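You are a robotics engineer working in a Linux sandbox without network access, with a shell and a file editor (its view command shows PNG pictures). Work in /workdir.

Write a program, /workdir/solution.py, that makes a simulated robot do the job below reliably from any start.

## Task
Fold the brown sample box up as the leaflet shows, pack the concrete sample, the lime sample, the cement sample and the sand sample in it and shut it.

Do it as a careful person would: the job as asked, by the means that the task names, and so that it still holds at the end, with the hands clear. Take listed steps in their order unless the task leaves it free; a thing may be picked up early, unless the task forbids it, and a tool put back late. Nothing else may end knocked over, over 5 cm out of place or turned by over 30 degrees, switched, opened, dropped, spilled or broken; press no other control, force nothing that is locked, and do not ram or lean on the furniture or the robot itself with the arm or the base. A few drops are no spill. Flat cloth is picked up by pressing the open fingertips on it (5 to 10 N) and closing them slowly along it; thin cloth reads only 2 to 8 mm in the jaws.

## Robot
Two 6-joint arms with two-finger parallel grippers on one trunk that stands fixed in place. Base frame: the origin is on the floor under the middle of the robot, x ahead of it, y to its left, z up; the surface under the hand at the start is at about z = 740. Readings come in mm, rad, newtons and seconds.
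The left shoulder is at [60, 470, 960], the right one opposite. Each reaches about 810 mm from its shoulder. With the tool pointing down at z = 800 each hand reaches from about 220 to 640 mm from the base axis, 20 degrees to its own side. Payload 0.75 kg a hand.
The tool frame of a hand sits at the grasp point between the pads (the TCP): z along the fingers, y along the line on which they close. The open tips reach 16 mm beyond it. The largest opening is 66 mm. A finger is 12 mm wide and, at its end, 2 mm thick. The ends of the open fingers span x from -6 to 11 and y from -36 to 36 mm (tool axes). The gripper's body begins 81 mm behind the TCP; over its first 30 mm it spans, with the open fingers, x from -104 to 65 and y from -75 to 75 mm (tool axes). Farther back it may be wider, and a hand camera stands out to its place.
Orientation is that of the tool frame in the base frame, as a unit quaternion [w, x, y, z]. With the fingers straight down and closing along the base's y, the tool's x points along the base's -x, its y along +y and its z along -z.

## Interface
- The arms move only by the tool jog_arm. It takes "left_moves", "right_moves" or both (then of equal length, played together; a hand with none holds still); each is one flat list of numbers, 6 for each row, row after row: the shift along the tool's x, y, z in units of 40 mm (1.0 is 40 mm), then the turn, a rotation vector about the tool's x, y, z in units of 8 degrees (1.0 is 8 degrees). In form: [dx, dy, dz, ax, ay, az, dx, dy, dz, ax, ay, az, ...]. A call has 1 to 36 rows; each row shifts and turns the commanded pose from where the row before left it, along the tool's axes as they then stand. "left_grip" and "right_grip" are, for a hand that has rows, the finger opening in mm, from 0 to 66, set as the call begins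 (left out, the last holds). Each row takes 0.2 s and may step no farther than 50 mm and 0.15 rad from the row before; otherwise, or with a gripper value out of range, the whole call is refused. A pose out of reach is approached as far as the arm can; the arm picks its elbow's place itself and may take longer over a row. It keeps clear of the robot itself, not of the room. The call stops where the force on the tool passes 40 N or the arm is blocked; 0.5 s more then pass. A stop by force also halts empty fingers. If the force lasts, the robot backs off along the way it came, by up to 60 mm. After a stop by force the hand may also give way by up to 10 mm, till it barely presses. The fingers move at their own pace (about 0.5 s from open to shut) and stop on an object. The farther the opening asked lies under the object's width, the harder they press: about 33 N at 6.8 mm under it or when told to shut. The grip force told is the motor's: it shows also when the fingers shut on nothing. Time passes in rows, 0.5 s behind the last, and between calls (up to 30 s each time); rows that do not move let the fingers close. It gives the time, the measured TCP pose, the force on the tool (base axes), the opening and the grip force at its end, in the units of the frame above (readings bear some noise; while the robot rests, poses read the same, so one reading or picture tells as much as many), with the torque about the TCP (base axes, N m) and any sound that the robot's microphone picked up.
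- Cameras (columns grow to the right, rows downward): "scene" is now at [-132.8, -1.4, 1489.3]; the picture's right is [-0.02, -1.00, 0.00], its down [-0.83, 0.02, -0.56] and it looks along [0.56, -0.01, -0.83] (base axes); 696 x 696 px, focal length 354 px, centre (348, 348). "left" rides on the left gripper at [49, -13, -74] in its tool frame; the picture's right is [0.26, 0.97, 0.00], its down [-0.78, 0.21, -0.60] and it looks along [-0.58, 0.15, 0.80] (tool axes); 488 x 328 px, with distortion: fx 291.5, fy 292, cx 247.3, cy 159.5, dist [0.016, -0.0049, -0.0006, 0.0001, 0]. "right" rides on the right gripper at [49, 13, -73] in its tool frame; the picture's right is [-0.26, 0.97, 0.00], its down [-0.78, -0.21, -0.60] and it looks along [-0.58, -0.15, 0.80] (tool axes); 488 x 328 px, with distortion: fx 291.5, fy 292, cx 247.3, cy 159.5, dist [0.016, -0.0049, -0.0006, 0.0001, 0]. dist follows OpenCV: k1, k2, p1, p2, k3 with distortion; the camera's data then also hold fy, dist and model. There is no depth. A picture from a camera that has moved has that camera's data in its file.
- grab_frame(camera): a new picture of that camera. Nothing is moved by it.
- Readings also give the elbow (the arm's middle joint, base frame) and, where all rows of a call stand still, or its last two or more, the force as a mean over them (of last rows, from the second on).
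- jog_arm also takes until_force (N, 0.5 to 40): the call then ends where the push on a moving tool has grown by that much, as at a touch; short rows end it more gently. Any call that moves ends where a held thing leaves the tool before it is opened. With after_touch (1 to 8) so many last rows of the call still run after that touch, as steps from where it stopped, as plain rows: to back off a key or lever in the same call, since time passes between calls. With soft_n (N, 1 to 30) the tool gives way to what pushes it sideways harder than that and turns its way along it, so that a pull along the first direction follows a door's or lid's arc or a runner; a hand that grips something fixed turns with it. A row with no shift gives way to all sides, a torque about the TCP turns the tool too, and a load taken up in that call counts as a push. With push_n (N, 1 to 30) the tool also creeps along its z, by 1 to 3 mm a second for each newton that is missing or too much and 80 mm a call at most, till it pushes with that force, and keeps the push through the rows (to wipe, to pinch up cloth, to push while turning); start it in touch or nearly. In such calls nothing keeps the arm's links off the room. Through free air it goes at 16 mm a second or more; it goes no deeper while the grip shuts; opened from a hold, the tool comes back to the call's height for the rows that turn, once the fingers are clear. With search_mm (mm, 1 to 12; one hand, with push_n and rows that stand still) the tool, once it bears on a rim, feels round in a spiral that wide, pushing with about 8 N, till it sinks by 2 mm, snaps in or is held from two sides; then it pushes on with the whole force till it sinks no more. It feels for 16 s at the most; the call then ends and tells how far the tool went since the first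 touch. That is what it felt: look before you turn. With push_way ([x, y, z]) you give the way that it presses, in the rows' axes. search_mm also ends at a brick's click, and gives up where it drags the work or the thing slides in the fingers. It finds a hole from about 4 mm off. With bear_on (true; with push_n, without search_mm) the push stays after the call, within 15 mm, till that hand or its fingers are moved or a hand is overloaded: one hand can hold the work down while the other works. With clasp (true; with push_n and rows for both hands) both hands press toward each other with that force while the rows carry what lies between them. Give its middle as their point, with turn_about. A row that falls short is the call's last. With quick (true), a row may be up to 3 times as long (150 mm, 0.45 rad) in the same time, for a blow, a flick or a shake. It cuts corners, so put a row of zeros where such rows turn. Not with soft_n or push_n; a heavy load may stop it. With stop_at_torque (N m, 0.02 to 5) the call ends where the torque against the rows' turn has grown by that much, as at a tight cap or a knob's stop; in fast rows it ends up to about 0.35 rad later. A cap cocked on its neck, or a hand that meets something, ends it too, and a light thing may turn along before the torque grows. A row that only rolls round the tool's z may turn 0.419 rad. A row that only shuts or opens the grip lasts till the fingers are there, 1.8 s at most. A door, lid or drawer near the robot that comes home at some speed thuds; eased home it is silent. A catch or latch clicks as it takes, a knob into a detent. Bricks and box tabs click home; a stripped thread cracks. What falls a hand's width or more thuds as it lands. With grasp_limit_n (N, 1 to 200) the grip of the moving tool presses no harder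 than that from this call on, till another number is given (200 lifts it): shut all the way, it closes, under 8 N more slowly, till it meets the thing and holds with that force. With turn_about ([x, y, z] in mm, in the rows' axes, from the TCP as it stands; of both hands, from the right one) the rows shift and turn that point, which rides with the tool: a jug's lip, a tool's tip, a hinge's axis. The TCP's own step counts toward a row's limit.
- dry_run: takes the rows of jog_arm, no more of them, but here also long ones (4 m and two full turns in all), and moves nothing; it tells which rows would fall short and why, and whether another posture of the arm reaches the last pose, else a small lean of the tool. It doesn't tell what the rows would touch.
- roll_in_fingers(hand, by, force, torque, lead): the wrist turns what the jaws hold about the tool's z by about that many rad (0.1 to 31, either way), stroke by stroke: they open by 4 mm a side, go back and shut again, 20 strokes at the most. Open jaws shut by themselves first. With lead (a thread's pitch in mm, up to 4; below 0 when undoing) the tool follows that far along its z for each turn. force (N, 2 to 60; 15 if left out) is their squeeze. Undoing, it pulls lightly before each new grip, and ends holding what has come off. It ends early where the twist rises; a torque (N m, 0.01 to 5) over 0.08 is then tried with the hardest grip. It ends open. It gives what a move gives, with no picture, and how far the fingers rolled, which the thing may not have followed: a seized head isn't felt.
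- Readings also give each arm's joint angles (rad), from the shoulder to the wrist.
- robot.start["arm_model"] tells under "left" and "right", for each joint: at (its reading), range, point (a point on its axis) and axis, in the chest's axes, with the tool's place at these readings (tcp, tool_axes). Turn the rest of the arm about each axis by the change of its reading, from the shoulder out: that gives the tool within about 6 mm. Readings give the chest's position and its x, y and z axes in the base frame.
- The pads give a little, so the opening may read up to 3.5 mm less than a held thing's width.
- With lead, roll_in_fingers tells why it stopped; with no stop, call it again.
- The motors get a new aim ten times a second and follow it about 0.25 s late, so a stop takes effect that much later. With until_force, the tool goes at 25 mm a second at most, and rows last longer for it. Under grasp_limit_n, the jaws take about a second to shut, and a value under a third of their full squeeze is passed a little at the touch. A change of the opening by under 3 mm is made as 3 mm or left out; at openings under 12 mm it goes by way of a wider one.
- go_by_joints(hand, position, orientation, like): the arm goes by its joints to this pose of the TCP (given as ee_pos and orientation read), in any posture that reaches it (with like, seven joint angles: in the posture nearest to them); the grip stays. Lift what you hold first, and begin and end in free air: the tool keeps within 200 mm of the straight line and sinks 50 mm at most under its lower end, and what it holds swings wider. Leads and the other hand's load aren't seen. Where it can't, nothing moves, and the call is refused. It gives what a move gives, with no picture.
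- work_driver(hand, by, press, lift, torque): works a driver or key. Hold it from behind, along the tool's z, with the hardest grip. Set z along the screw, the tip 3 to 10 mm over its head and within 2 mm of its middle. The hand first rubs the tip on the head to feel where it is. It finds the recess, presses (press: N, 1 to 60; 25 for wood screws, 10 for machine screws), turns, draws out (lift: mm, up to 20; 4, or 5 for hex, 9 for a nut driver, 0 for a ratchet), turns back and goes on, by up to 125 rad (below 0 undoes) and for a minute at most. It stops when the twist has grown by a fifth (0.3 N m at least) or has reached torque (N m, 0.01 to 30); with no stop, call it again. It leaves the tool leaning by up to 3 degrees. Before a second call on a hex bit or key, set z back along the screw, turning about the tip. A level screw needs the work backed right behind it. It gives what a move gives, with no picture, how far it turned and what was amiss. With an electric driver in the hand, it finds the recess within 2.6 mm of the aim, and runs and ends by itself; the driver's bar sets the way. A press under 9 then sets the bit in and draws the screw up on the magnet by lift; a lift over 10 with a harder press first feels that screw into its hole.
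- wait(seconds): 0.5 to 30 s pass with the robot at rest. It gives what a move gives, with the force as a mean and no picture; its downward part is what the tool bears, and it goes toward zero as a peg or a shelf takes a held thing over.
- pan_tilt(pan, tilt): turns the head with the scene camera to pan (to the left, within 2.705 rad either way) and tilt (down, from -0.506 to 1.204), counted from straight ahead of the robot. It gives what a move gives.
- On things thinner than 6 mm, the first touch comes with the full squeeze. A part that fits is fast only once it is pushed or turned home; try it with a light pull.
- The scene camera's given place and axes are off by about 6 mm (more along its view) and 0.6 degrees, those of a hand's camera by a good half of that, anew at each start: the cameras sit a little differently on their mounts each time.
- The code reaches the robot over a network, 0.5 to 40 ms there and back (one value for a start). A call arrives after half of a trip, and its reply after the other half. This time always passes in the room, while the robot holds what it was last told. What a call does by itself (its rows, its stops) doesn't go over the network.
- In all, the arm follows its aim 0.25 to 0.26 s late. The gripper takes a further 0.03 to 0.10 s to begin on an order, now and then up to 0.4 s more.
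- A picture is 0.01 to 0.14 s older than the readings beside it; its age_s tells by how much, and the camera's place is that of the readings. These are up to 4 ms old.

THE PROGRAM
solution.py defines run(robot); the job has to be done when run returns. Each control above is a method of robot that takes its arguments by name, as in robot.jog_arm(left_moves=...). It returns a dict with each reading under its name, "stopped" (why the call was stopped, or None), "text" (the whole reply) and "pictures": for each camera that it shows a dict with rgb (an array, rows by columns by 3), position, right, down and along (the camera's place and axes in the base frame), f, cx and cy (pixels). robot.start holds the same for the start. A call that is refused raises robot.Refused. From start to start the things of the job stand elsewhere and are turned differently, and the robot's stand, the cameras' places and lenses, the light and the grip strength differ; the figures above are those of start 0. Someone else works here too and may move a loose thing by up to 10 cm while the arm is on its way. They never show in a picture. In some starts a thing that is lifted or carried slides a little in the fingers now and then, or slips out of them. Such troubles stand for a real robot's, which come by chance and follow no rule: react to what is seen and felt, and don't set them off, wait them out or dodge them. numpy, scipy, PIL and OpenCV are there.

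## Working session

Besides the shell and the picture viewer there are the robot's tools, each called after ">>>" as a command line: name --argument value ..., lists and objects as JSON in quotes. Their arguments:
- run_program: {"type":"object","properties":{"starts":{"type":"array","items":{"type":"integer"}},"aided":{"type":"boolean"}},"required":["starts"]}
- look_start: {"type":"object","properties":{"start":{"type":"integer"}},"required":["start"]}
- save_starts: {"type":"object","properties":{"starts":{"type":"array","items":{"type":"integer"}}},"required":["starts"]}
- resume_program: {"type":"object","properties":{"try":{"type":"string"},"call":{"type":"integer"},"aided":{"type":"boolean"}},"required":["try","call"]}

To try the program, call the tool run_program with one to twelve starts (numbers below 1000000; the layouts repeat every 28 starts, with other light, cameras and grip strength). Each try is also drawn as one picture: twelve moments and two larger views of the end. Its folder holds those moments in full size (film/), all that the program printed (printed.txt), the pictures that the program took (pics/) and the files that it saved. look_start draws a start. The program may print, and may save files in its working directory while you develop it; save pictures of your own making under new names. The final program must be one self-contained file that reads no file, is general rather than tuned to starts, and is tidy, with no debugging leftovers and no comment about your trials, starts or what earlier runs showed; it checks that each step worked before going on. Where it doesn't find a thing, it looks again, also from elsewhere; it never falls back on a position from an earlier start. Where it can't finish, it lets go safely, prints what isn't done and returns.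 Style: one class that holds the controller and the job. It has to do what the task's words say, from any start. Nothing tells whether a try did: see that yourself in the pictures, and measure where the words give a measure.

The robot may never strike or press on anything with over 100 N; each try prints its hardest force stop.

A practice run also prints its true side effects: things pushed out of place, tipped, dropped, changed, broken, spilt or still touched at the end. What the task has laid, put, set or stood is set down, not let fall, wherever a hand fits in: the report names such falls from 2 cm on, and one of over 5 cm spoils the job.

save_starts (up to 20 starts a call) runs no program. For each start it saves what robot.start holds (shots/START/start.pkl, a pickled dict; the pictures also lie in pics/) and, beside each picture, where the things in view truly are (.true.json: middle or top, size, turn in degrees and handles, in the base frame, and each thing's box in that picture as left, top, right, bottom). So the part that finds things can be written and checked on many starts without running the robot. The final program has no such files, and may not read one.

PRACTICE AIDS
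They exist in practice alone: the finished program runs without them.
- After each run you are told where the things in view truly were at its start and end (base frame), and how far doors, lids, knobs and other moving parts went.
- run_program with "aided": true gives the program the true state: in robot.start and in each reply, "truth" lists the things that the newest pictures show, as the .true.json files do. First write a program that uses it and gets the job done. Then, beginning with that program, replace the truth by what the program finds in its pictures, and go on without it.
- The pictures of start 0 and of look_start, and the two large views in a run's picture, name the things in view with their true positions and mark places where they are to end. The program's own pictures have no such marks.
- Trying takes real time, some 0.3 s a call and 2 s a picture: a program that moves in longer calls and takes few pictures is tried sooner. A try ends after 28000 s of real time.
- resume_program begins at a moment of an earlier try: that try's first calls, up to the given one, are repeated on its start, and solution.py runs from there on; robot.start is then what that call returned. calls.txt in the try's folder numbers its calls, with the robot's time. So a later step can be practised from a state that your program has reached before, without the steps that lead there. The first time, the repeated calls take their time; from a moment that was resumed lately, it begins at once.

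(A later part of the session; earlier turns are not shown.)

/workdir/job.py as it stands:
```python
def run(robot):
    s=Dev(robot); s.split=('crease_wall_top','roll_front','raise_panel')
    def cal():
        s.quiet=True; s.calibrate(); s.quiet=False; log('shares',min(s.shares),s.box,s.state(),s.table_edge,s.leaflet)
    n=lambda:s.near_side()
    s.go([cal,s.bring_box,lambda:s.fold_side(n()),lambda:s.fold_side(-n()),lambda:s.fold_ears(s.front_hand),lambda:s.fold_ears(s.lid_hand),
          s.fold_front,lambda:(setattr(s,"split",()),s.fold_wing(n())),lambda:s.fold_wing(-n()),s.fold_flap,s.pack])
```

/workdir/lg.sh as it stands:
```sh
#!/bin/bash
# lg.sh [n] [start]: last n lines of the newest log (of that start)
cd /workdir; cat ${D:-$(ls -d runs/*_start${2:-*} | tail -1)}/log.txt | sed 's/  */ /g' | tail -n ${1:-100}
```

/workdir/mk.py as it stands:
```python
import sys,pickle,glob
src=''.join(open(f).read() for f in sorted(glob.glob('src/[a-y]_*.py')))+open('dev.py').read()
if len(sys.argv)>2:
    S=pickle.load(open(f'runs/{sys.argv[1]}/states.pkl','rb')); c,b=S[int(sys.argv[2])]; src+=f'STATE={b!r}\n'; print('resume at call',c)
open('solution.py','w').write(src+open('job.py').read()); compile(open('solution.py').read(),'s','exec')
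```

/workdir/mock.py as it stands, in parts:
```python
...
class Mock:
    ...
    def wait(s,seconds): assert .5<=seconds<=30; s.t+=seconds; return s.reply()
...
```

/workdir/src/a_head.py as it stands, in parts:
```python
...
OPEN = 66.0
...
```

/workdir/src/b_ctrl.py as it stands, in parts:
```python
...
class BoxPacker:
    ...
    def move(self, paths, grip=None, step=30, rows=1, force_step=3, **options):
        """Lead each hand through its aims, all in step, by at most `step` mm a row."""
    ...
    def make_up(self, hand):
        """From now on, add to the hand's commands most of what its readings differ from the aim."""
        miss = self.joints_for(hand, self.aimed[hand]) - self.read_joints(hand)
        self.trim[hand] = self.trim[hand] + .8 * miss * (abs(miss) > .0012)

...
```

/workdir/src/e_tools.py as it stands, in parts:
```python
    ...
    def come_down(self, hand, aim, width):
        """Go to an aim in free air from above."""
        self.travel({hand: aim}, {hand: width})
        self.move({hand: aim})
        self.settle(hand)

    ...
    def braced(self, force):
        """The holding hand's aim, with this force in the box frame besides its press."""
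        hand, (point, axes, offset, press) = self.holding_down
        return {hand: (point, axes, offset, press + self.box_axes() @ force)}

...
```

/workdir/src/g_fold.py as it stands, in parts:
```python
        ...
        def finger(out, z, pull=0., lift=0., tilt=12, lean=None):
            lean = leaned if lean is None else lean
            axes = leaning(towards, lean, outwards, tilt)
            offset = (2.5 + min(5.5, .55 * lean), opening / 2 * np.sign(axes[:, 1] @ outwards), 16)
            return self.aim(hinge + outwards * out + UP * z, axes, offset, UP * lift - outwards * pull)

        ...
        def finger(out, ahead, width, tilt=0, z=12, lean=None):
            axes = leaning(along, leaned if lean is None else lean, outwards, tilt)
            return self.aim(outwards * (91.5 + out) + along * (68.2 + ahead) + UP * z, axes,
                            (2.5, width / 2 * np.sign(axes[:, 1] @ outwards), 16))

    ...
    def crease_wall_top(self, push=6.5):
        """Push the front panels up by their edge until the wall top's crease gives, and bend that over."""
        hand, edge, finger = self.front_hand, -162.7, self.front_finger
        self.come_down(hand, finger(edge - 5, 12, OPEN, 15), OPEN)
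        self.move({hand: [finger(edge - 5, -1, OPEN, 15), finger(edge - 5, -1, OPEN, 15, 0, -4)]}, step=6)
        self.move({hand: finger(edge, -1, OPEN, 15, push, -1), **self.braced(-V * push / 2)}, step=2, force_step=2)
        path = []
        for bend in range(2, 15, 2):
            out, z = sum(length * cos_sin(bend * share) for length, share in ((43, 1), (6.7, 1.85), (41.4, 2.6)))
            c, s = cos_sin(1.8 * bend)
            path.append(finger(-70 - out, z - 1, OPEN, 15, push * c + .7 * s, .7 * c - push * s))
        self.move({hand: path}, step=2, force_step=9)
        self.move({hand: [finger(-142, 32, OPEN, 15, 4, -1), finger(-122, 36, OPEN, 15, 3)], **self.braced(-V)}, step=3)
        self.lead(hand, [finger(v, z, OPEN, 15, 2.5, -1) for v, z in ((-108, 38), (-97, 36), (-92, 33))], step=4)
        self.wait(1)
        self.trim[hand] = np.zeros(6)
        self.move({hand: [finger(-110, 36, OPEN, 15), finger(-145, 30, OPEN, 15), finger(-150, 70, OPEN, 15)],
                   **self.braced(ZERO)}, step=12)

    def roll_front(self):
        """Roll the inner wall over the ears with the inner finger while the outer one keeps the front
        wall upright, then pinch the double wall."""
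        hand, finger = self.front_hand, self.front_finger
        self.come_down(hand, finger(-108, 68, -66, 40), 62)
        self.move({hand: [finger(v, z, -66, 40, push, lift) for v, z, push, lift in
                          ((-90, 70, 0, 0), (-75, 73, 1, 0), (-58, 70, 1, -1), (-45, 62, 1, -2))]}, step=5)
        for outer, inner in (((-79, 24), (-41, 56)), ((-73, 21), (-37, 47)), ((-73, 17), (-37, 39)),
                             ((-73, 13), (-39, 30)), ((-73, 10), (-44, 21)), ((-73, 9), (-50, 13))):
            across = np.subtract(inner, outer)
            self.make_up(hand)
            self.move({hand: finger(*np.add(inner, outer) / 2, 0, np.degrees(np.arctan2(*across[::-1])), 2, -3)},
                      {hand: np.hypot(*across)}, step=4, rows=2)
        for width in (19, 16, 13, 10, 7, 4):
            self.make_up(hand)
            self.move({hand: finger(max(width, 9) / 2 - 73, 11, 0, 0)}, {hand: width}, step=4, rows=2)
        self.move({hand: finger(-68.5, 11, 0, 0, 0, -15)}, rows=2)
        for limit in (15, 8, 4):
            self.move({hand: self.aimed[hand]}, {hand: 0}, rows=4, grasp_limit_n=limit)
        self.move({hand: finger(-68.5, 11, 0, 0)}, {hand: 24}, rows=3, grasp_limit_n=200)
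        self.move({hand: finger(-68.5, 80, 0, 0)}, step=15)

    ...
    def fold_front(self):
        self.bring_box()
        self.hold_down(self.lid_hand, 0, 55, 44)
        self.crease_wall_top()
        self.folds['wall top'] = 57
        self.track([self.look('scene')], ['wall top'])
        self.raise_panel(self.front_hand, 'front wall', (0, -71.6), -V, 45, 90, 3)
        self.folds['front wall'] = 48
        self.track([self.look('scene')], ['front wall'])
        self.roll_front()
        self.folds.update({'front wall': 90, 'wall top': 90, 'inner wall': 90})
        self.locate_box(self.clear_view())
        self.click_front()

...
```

```bash
cd /workdir && ./lg.sh 400 | grep -v carry | cut -c1-130 | sed 's/crease_wall_top/cwt/;s/raise_panel/rp/;s/roll_front/rf/'
```

```text
=== stage 6 after call 288
travel box(398,56,178.0,t0) 
track ['scene'] 1.00 [404.4 56.6 178.6] 
[596] hold_down r(-2,55,2)e(-2,0,-1)w0F(-2,-3,23) 
track ['scene'] 0.99 [404.5 56.6 178.7] 
[602] cwt l(0,-169,-1)e(0,-2,0) 
[603] cwt l(0,-169,-1)e(0,-2,0)F(2,-2,11) 
[605] cwt l(1,-162,-1)e(1,1,0)F(10,-20,10) r(-2,56,2)e(-3,1,-1)w0F(-1,5,24) box(398,55,178.0,t0) 
[606] cwt l(1,-162,0)e(1,-1,-5)F(0,-15,-6) 
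[607] cwt l(1,-162,5)e(1,-2,-5)F(1,-15,-6) box(399,55,178.0,t0) wt=1 fw=3 
[608] cwt l(0,-161,11)e(0,-2,-5)F(1,-16,-5) iw=5 wt=5 
[609] cwt l(0,-159,18)e(0,-1,-3)F(2,-14,-3) iw=8 wt=9 
[610] cwt l(0,-157,24)e(0,-1,-2)F(3,-15,-3) iw=12 wt=13 fw=4 
[612] cwt l(1,-150,32)e(1,3,0)F(0,-12,0) iw=15 wt=27 fw=2 
[613] cwt l(0,-140,40)e(0,11,3)F(-1,-7,0) wt=45 fw=-0 
[614] cwt l(-3,-141,39)e(-3,1,7)F(11,-17,16) r(-3,57,2)e(-3,2,0)w0F(3,3,25) box(399,53,178.0,t0) iw=12 
[616] cwt l(-3,-111,48)e(-3,11,12)F(3,-5,15) r(-3,58,2)e(-3,3,-1)w0F(3,5,26) box(400,53,178.0,t0) iw=14 wt=81 
[617] lead l(-3,-96,45)e(-3,12,7)F(1,0,15) iw=13 wt=101 
[618] lead l(-3,-92,43)e(-3,5,7)w64F(-1,2,18) wt=108 
[619] lead l(3,-104,19)e(3,-12,-14)F(2,-4,5) iw=6 wt=115 
[622] cwt l(-1,-113,30)e(-1,-3,-6) r(-3,58,2)e(-3,3,-1)w0F(2,3,27) iw=4 fw=5 wt=84 
[623] cwt l(-1,-146,26)e(-1,-1,-4) r(-3,58,2)e(-3,3,-1)w0F(2,3,26) iw=1 wt=61 fw=1 
[624] cwt l(0,-152,66)e(0,-2,-4) r(-2,58,2)e(-2,3,-1)w0F(2,3,25) 
track ['scene'] 0.99 [406. 53.2 177.9] wall top=62 
[630] rp l(-5,-124,1)e(-5,-2,2) wt=63 
[630] rp l(-4,-123,-1)e(-4,-2,0)F(4,-3,5) wt=62 
[632] rp l(0,-116,0)e(0,0,1)F(7,-17,5) r(-2,54,3)e(-3,2,0)w0F(1,8,25) wt=78 
[633] rp l(0,-116,1)e(0,0,-2)F(0,-14,-5) fw=2 
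[634] rp l(0,-116,3)e(0,0,-3)F(-3,-12,-5) fw=6 wt=75 
[635] rp l(0,-116,6)e(0,-1,-4)F(-2,-13,-5) fw=10 wt=74 
[636] rp l(0,-115,9)e(0,-1,-5)F(-3,-11,-7) fw=15 wt=72 
[636] rp l(0,-114,13)e(0,-2,-5)F(-1,-12,-6) fw=19 wt=71 
[637] rp l(0,-113,16)e(0,-2,-6)F(-2,-13,-5) fw=23 wt=68 
[638] rp l(0,-111,19)e(0,-3,-6)F(0,-13,-3) wt=67 fw=28 
[639] rp l(1,-109,23)e(1,-3,-5)F(-1,-13,-2) wt=64 fw=35 
[640] rp l(1,-102,29)e(1,2,-2)F(-3,-8,-2) wt=61 fw=48 
[641] rp l(1,-122,18)e(1,0,-2) r(-2,54,2)e(-3,3,0)w0F(3,2,25) fw=24 
[643] rp l(0,-122,1)e(0,0,1) 
[644] rp l(1,-110,1)e(1,4,1)F(5,-4,2) 
[645] rp l(0,-107,8)e(0,-4,0)F(4,-5,0) fw=30 
[646] rp l(-1,-102,14)e(-1,-2,-2)F(-4,1,-5) fw=40 
[647] rp l(0,-98,20)e(0,-2,-3)F(-1,-2,-8) fw=50 
[648] lead l(1,-89,27)e(1,0,-1)F(-3,-3,-8) box(400,53,178.0,t1) fw=62 bw=1 
[649] lead l(1,-80,31)e(1,2,0)F(-5,-3,-6) fw=78 FE-=87 S-=83 
[650] lead l(2,-73,32)e(2,1,-1)F(-8,-1,-6) wt=57 fw=91 FE-=98 FE+=100 
[650] lead l(2,-72,34)e(2,1,1)F(0,-6,-7) 
[651] lead l(2,-72,35)e(2,2,2)F(-1,-6,-4) box(400,52,178.0,t1) FE-=104 FE+=101 
wait3 box(401,52,178.0,t2) bw=2 
[656] rp l(-1,-83,28)e(-1,-1,-3) box(401,52,178.0,t0) bw=0 fw=72 FE-=86 FE+=87 
[656] rp l(-3,-91,26)e(-3,-2,-2) fw=61 FE-=84 
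[657] rp l(-1,-113,26)e(-1,-2,-6) fw=51 
[659] rp l(-1,-114,85)e(-1,-3,-5) 
track ['scene'] 1.00 [406.9 52.7 177.9] front wall=46 
[665] rf l(-2,-90,71)e(-2,0,1)w62 
[666] rf l(-1,-73,75)e(-1,2,2)w62F(5,-3,2) fw=59 
[668] rf l(0,-57,70)e(0,1,0)w62F(5,-4,3) fw=68 FE-=85 
[669] rf l(0,-44,61)e(0,1,-1)w62F(5,-5,4) iw=3 fw=75 FE-=89 FE+=90 
[670] rf l(1,-59,38)e(1,1,-2)w50F(3,-3,5) iw=5 fw=79 FE-=98 FE+=99 S+=83 
[671] rf l(0,-56,35)e(0,-1,1)w46F(7,-7,7) fw=87 FE-=107 FE+=108 S-=86 S+=86 
[672] rf l(-1,-55,32)e(-1,0,4)w42F(8,-10,12) iw=8 fw=92 FE-=111 FE+=111 S-=89 S+=89 
[675] rf l(-4,-55,31)e(-4,1,10)w37F(8,-13,19) box(402,51,177.0,t0) iw=14 FE-=109 FE+=109 S-=92 S+=92 
[676] rf l(-8,-62,47)e(0,0,0)w34 box(404,50,177.0,t0) iw=16 stopped in row 2 (left hand): the force on the tool passed its
Traceback (most recent call last):
 File "solution.py", line 1392, in move
 try: super().move(paths, *a, **k)
 ~~~~~~~~~~~~^^^^^^^^^^^^^^^^
 File "solution.py", line 358, in move
 self.jog(goals, options)
 ~~~~~~~~^^^^^^^^^^^^^^^^
 File "solution.py", line 390, in jog
 raise RuntimeError(stop)
RuntimeError: stopped in row 2 (left hand): the force on the tool passed its limit at 40 N (the readings are from after the stop);
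```

```bash
cd /workdir && python3 - <<'E'
s=open('src/g_fold.py').read()
a=s.index("        self.move({hand: [finger(-142, 32"); b=s.index("        self.move({hand: [finger(-110, 36, OPEN, 15)")
s=s[:a]+'''        self.move({hand: [finger(v, z, OPEN, 15, force) for v, z, force in
                          ((-142, 35, 4), (-127, 40, 2.5), (-112, 41, 2), (-103, 39, 2))], **self.braced(-V)}, step=3)
        self.wait(1)
'''+s[b:]
s=s.replace("self.move({hand: [finger(-110, 36, OPEN, 15), finger(-145, 30, OPEN, 15)","self.move({hand: [finger(-120, 40, OPEN, 15), finger(-150, 32, OPEN, 15)")
a=s.index("        self.come_down(hand, finger(-108, 68"); b=s.index("        self.move({hand: finger(-68.5, 11, 0, 0, 0, -15)}")
s=s[:a]+'''        self.come_down(hand, finger(-112, 66, -47, 50), 47)
        self.move({hand: [finger(v, z, -47, 50, push) for v, z, push in
                          ((-95, 68, 0), (-80, 70, 1), (-62, 68, 1.5), (-52, 66, 2.5))]}, step=5)
        for outer, inner in (((-73, 28), (-43, 64)), ((-73, 28), (-43, 64)), ((-73, 22), (-38, 54)),
                             ((-73, 18), (-37, 45)), ((-73, 15), (-37, 36)), ((-73, 12), (-40, 27)),
                             ((-73, 10), (-45, 19)), ((-73, 9), (-51, 13))):
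            across = np.subtract(inner, outer)
            self.make_up(hand)
            self.move({hand: finger(*np.add(inner, outer) / 2, 0, np.degrees(np.arctan2(*across[::-1])), 3, -2)},
                      {hand: np.hypot(*across)}, step=4, rows=2)
        self.trim[hand] = np.zeros(6)
        for width in (19, 16, 13, 10, 7, 4):
            self.move({hand: finger(max(width, 9) / 2 - 73, 11, 0, 0)}, {hand: width}, step=4, rows=2)
'''+s[b:]
s=s.replace("-V, 45, 90, 3)","-V, 45, 84, 1)").replace("self.folds['wall top'] = 57","self.folds['wall top'] = 52").replace("self.folds['front wall'] = 48","self.folds['front wall'] = 45")
open('src/g_fold.py','w').write(s)
E
sed -i "s/,'raise_panel')/)/" job.py
python3 mk.py && N=1 python3 mock.py 0 17 2>&1 | cut -c1-300; python3 mk.py 038_start17 6
```

```text
0 t=767 {} === stage 11 after call 443
17 t=728 {} === stage 11 after call 405
resume at call 288
```

>>> resume_program --try "038_start17" --call 288 --aided true

```text
start 17: the program ran to its end; ended at 894 s after 210 calls; force stops 0; side effects: none; picture: runs/042_start17/film.png
truly, at the start (base frame, mm): brown sample box middle [391.0, 48.0, 741.0], turned 176.0 degrees; concrete sample middle [378.0, -331.0, 754.0], turned 176.0 degrees; brown sample box inside top [391.0, 46.0, 743.0], turned 176.0 degrees; lime sample middle [557.0, 234.0, 756.0], turned 34.0 degrees; cement sample middle [508.0, -288.0, 756.0], turned -67.0 degrees; sand sample middle [570.0, 377.0, 756.0], turned -175.0 degrees; brown sample box lid middle [377.0, -133.0, 741.0], turned to 0.0 degrees (shut 90.0, open 0.0); brown sample box lid flap middle [371.0, -216.0, 741.0], turned to 0.0 degrees (shut 90.0, open 0.0); brown sample box wall top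 middle [400.0, 166.0, 741.0], turned to -0.0 degrees (shut 90.0, open 0.0); brown sample box inner wall middle [402.0, 190.0, 741.0], turned to 0.0 degrees (shut 90.0, open 0.0); brown sample box front wall middle [398.0, 141.0, 741.0], turned to -0.0 degrees (shut 90.0, open 0.0); brown sample box left lid wing middle [480.0, -143.0, 741.0], turned to 0.0 degrees (shut 90.0, open 0.0); brown sample box right front ear middle [285.0, 152.0, 741.0], turned to -0.0 degrees (shut 90.0, open 0.0); brown sample box right lid wing middle [274.0, -128.0, 741.0], turned to 0.0 degrees (shut 90.0, open 0.0); brown sample box back wall middle [384.0, -45.0, 741.0], turned to -0.0 degrees (shut 90.0, open 0.0); brown sample box left front ear middle [511.0, 135.0, 741.0], turned to -0.0 degrees (shut 90.0, open 0.0)
truly, at the end (base frame, mm): brown sample box middle [391.0, 70.0, 742.0], turned -178.0 degrees; concrete sample middle [378.0, -331.0, 754.0], turned 176.0 degrees; brown sample box inside top [391.0, 69.0, 743.0], turned -178.0 degrees; lime sample middle [485.0, 423.0, 756.0], turned 64.0 degrees; cement sample middle [515.0, -323.0, 756.0], turned -67.0 degrees; sand sample middle [570.0, 377.0, 756.0], turned -175.0 degrees; brown sample box lid flap middle [401.0, -187.0, 756.0], turned to 55.7 degrees (shut 90.0, open 0.0); brown sample box right lid wing middle [312.0, -117.0, 758.0], turned to 94.4 degrees (shut 90.0, open 0.0); brown sample box lid middle [398.0, -111.0, 741.0], turned to 0.0 degrees (shut 90.0, open 0.0); brown sample box left lid wing middle [484.0, -110.0, 758.0], turned to 94.9 degrees (shut 90.0, open 0.0); brown sample box back wall middle [395.0, -23.0, 742.0], turned to -0.0 degrees (shut 90.0, open 0.0); brown sample box inner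 wall middle [387.0, 152.0, 791.0], turned to 42.2 degrees (shut 90.0, open 0.0); brown sample box right side middle [298.0, 67.0, 763.0], turned to 86.3 degrees (shut 90.0, open 0.0); brown sample box front wall middle [387.0, 157.0, 757.0], turned to 46.9 degrees (shut 90.0, open 0.0); brown sample box left side middle [485.0, 74.0, 763.0], turned to 83.8 degrees (shut 90.0, open 0.0)
truly, parts that move: brown sample box lid turns from 90 (shut) to 0 (open) degrees: 0 at the start, -0.4 to 0.2 on the way, 0 at the end; brown sample box lid flap turns from 90 (shut) to 0 (open) degrees: 0 at the start, 0 to 109 on the way, 55.7 at the end; brown sample box wall top turns from 90 (shut) to 0 (open) degrees: -0 at the start, -0 to 107.3 on the way, 55.3 at the end; brown sample box inner wall turns from 90 (shut) to 0 (open) degrees: 0 at the start, 0 to 75.3 on the way, 42.2 at the end; brown sample box front wall turns from 90 (shut) to 0 (open) degrees: -0 at the start, -0.2 to 91.5 on the way, 46.9 at the end; brown sample box left lid wing turns from 90 (shut) to 0 (open) degrees: 0 at the start, 0 to 172 on the way, 94.9 at the end; brown sample box right front ear turns from 90 (shut) to 0 (open) degrees: -0 at the start, -0 to 100.6 on the way, 86.4 at the end; brown sample box right lid wing turns from 90 (shut) to 0 (open) degrees: 0 at the start, 0 to 172 on the way, 94.4 at the end
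```

```bash
cd /workdir && ./lg.sh 400 | tail -n +14 | grep -v carry | cut -c1-130 | sed 's/crease_wall_top/cwt/;s/raise_panel/rp/;s/roll_front/rf/'
```

```text
[612] cwt l(1,-153,29)e(1,0,-3)F(2,-14,0) iw=14 wt=17 fw=5 
[613] cwt l(1,-141,39)e(1,10,2)F(-1,-9,0) wt=44 fw=-0 
[614] cwt l(1,-140,40)e(1,2,5)F(10,-15,13) r(-2,57,2)e(-2,2,-1)w0F(-2,0,22) wt=46 
[616] cwt l(1,-120,46)e(1,7,6)F(7,-8,13) r(-2,57,2)e(-2,2,-1)w0F(0,1,22) wt=72 
[617] cwt l(0,-103,46)e(0,9,5)F(5,-4,8) r(-2,57,2)e(-2,2,-1)w0F(0,0,22) iw=12 wt=95 
[619] cwt l(0,-94,43)e(0,9,4)F(4,-5,6) r(-2,57,2)e(-2,2,-1)w0F(-1,1,22) wt=106 
[621] cwt l(0,-116,47)e(0,4,7) r(-3,57,2)e(-3,2,-1)w0F(0,0,19) iw=6 wt=84 
[622] cwt l(1,-151,30)e(1,-1,-2) r(-2,57,2)e(-2,2,-1)w0F(0,1,24) iw=1 wt=56 
[624] cwt l(0,-152,68)e(0,-2,-2) r(-2,57,2)e(-2,2,-1)w0F(0,-1,22) 
track ['scene'] 0.99 [405.1 54.2 178.4] wall top=57 
[629] rp l(-2,-125,0)e(-2,-3,1)F(4,-4,7) wt=61 
[631] rp l(1,-117,0)e(1,0,1)F(4,-17,4) r(-2,55,2)e(-2,2,-1)w0F(2,7,24) fw=1 wt=76 
[635] rp l(3,-97,30)e(3,6,0)F(-4,-6,-3) box(399,53,178.0,t0) wt=57 fw=56 
[636] rp l(3,-122,18)e(3,0,-2) r(-2,55,2)e(-2,2,-1)w0F(5,4,23) box(399,54,178.0,t0) fw=26 
[639] rp l(0,-97,19)e(0,-1,-3)F(-2,-2,-7) fw=50 
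[640] lead l(-1,-88,28)e(-1,1,-1)F(-2,-3,-7) box(399,54,178.0,t1) fw=64 S-=83 
[641] lead l(0,-81,31)e(0,1,-1)F(-9,1,-6) bw=1 fw=76 FE-=87 
[642] lead l(1,-75,33)e(1,2,0)F(-10,2,-6) wt=56 fw=86 FE-=91 FE+=92 
[643] lead l(2,-75,33)e(2,1,0)F(-5,-1,-7) 
[643] lead l(3,-76,34)e(3,1,1)F(2,-5,-5) box(399,53,178.0,t1) 
[647] rp l(-2,-115,85)e(-2,-4,-5) box(399,53,178.0,t0) fw=46 FE-=84 FE+=86 
track ['scene'] 1.00 [405.1 54. 178.6] front wall=45 
travel box(399,54,178.0,t0) 
[654] rf l(-2,-95,70)e(-2,0,2)w47 
[655] rf l(0,-80,72)e(0,0,2)w47F(5,-3,3) fw=56 
[657] rf l(0,-61,70)e(0,1,2)w47F(5,-4,3) fw=68 FE-=85 S-=82 
[658] rf l(0,-50,70)e(0,2,4)w47F(4,-5,4) fw=78 FE-=87 
[659] rf l(1,-60,44)e(1,-2,-2)w48F(5,-7,7) iw=2 fw=85 FE-=92 FE+=92 
[660] rf l(1,-59,44)e(1,-1,-2)w48F(6,-8,5) fw=88 FE-=96 FE+=96 
[661] rf l(-1,-56,40)e(-1,0,2)w47F(3,-7,0) iw=9 fw=92 FE-=101 FE+=101 S-=83 S+=83 
[662] rf l(-2,-54,37)e(-2,1,5)w45F(8,-14,10) box(400,53,178.0,t0) iw=21 
[663] rf l(-4,-54,31)e(-4,1,6)w43F(10,-14,17) iw=43 FE-=99 FE+=99 S-=84 S+=84 
[666] rf l(-2,-57,16)e(-2,-1,-4)w36F(0,-5,4) fw=88 iw=35 FE-=89 FE+=89 S-=90 S+=90 
[667] rf l(-1,-60,15)e(-1,-1,0)w28F(2,-8,3) iw=47 
[669] rf l(-2,-62,13)e(-2,0,2)w22F(5,-12,8) box(400,52,178.0,t0) fw=88 iw=59 bw=0 
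[670] rf l(-2,-63,13)e(-2,1,2)w21 iw=60 
[671] rf l(-2,-62,13)e(-2,3,2)w20 iw=63 
[672] rf l(-1,-63,13)e(-1,4,2)w20 iw=64 
[673] rf l(-2,-63,13)e(-2,5,2)w20 iw=65 
[674] rf l(-2,-63,14)e(-2,5,3)w20 iw=68 
[675] rf l(-2,-64,13)e(-2,5,2)w19 iw=71 
[677] rf l(-2,-64,14)e(-2,5,3)w19F(-9,11,10) iw=74 
[678] rf l(-2,-63,13)e(-2,5,2)w19F(-7,11,9) 
[679] rf l(-2,-63,13)e(-2,5,2)w19F(-5,8,9) iw=75 
[680] rf l(-1,-64,13)e(-1,5,2)w19F(-5,7,8) 
[682] rf l(2,-65,11)e(2,4,0)w25 box(399,53,178.0,t0) iw=72 
[684] rf l(1,-70,76)e(1,-1,-4)w24 iw=42 fw=52 FE-=84 FE+=86 S+=86 S-=84 
[686] lift_off r(0,56,27)e(2,1,-1)w0 box(399,52,178.0,t0) 
track ['scene'] 0.82 [404.6 52.2 178.7] 
come_down iw=48 fw=49 FE-=85 S-=85 
settle box(399,51,178.0,t0) 
settle box(400,50,178.0,t0) iw=44 FE-=84 S-=84 
[699] click_front l(-1,-66,52)e(-1,0,5)w40 box(400,49,178.0,t0) iw=47 
[700] click_front l(-1,-67,48)e(-1,-1,2)w40F(0,1,9) iw=51 fw=47 FE-=85 S+=88 S-=88 
[700] click_front l(0,-66,47)e(0,0,1)w40F(-2,1,14) iw=52 FE+=87 
[701] click_front l(0,-67,45)e(0,-1,-1)w40F(2,0,18) box(400,50,178.0,t0) iw=54 FE-=87 S+=91 S-=90 
[702] click_front l(0,-67,45)e(0,-1,-1)w40F(-1,2,26) 
[704] click_front l(-1,-67,45)e(-1,-1,-1)w40F(-3,4,31) iw=55 
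[706] click_front l(0,-66,90)e(0,0,0)w40 box(398,51,178.0,t0) iw=42 FE-=84 FE+=86 S+=86 S-=84 
=== stage 7 after call 383
track ['scene'] 0.82 [403.4 51.4 178.6] 
[720] hold_down l(-36,165,2)e(-1,-1,-1)w0F(3,-1,20) 
track ['scene'] 0.89 [403.6 51.9 178.6] 
[728] rp r(128,188,-1)e(0,0,0)F(-1,0,10) 
[730] rp r(120,189,0)e(-3,1,1)F(14,3,6) l(-36,164,2)e(-1,-2,-1)w0F(-11,8,19) box(397,52,179.0,t0) 
[734] rp r(88,201,25)e(-25,13,0)F(0,1,-5) W+=8 
[735] rp r(128,187,17)e(0,-1,1) l(-37,164,2)e(-2,-3,-1)w0F(-4,6,22) 
[738] rp r(114,186,14)e(9,-2,-3)F(9,1,-6) box(398,53,179.0,t0) W+=30 
[739] lead r(92,186,27)e(-9,-2,7)F(4,-2,-3) box(400,54,179.0,t0) W+=72 
[740] lead r(87,190,26)e(-8,2,2)F(4,-5,0) W+=81 
[741] lead r(82,191,26)e(-7,3,1)F(4,-3,1) W+=92 
[742] lead r(76,191,26)e(-6,3,1)F(3,-3,6) W+=103 
[743] lead r(77,192,19)e(0,4,-4)F(5,-1,9) W+=107 
[744] lead r(76,192,15)e(4,4,-4)F(4,1,8) W+=113 
[744] lead r(71,191,12)e(3,3,-3)F(7,7,9) W+=137 
[746] rp r(69,189,4)e(6,1,-1)F(0,9,12) W+=172 
[751] rp r(123,191,82)e(3,3,-8) W+=94 
[753] lift_off l(-40,159,20)e(0,-3,-8)w0 box(400,55,179.0,t0) 
track ['scene', 'right'] 0.82 [406.2 56. 179.7] ('wing', 1)=105 
=== stage 8 after call 417
track ['scene'] 0.81 [405.6 55.8 179.5] 
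[777] hold_down l(35,163,2)e(0,-3,-1)w0F(1,4,21) box(399,55,179.0,t0) 
track ['scene'] 0.82 [404.9 56.1 179.5] 
[787] rp r(-129,189,0)e(0,1,1)F(-7,-4,8) 
[788] rp r(-121,187,2)e(3,-1,3)F(-18,-3,-4) l(33,164,3)e(-1,-3,0)w0F(4,2,25) W-=4 
[792] rp r(-109,187,30)e(4,-1,5)F(-17,-4,1) W-=54 
[793] rp r(-131,190,23)e(-2,2,6) l(34,163,2)e(-1,-3,-1)w0F(-1,2,23) W-=23 
[796] rp r(-103,186,18)e(2,-2,1)F(-14,-8,-5) W-=59 
[797] lead r(-96,186,21)e(4,-2,0)F(-14,-8,-6) W-=71 
[798] lead r(-90,184,26)e(5,-4,3)F(4,7,-3) W-=85 
[799] lead r(-85,184,28)e(4,-4,3)F(4,7,0) W-=98 
[800] lead r(-80,183,28)e(3,-5,3)F(3,6,5) W-=109 
[801] lead r(-72,184,21)e(5,-4,-2)F(3,4,6) W-=129 
[802] lead r(-67,184,15)e(5,-4,-4)F(8,4,5) W-=148 
[803] lead r(-65,187,12)e(2,-1,-3)F(-2,-4,6) W-=157 
[804] rp r(-75,193,5)e(-12,5,0)F(-1,-6,13) W-=172 
[809] rp r(-118,192,73)e(3,4,-17) W-=95 
[812] lift_off l(35,161,25)e(1,-2,-2)w0 box(398,60,179.0,t0) 
track ['scene', 'right'] 0.82 [403.8 60.2 179.6] ('wing', -1)=99 
=== stage 9 after call 451
track ['scene'] 0.80 [403.9 60.2 179.5] 
[837] hold_down l(33,162,2)e(-2,-3,-1)w0F(4,1,20) box(398,61,179.0,t0) 
track ['scene'] 0.81 [404. 61. 179.3] 
[845] rp r(-36,286,0)e(-1,-1,1)w43F(1,1,7) 
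[846] rp r(-36,280,1)e(-1,-2,2)w46F(5,17,4) l(32,162,2)e(-2,-4,-1)w0F(-2,-3,23) 
[850] rp r(-19,245,24)e(16,-27,1)w44F(-1,0,-5) box(397,61,180.0,t0) fl=5 
[851] rp r(-34,287,16)e(1,0,1)w44 l(31,162,3)e(-3,-4,0)w0F(-3,7,21) 
[854] rp r(-38,274,13)e(-3,10,-2)w45F(1,8,-6) box(394,64,-179.0,t0) fl=22 
[855] lead r(-42,263,23)e(-7,3,4)w45F(-1,10,0) box(391,66,-177.0,t0) fl=48 
[856] lead r(-29,236,26)e(6,-19,5)w44F(-10,0,-3) fl=102 
[857] lead r(-26,233,26)e(9,-17,3)w44F(-5,1,0) fl=109 
[857] lead r(-25,236,21)e(10,-9,-1)w44F(-1,3,6) fl=107 
[858] lead r(-28,239,18)e(7,-2,-4)w44F(0,4,5) fl=100 
[859] lead r(-32,240,18)e(3,-1,-3)w44F(4,5,-3) fl=93 
[860] lead r(-33,241,18)e(2,0,-3)w44F(0,1,-5) fl=89 
[864] rp r(-31,282,80)e(4,2,-10)w44 fl=56 
[866] lift_off l(30,157,26)e(0,-2,-2)w0 box(391,70,-178.0,t0) 
track ['scene', 'right'] 0.80 [397.2 68.7 182.5] flap=64 
=== stage 10 after call 484
track ['scene'] 0.80 [396.6 69. 182.5] 
ast):
 File "solution.py", line 1415, in go
 if f: s.attempt(f) if getattr(s, 'retry', 0) else f()
 ~^^
 File "solution.py", line 1114, in pack
 ~~~~~~~~~~^^^^^^^^^^^^^^^^^^^^^^^^^^^^^^^^^^^^^^^^^^^^^^^^^^^
 raise RuntimeError(f'the {name} is no longer where it was')
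RuntimeError: the concrete sample is no longer where it was
```

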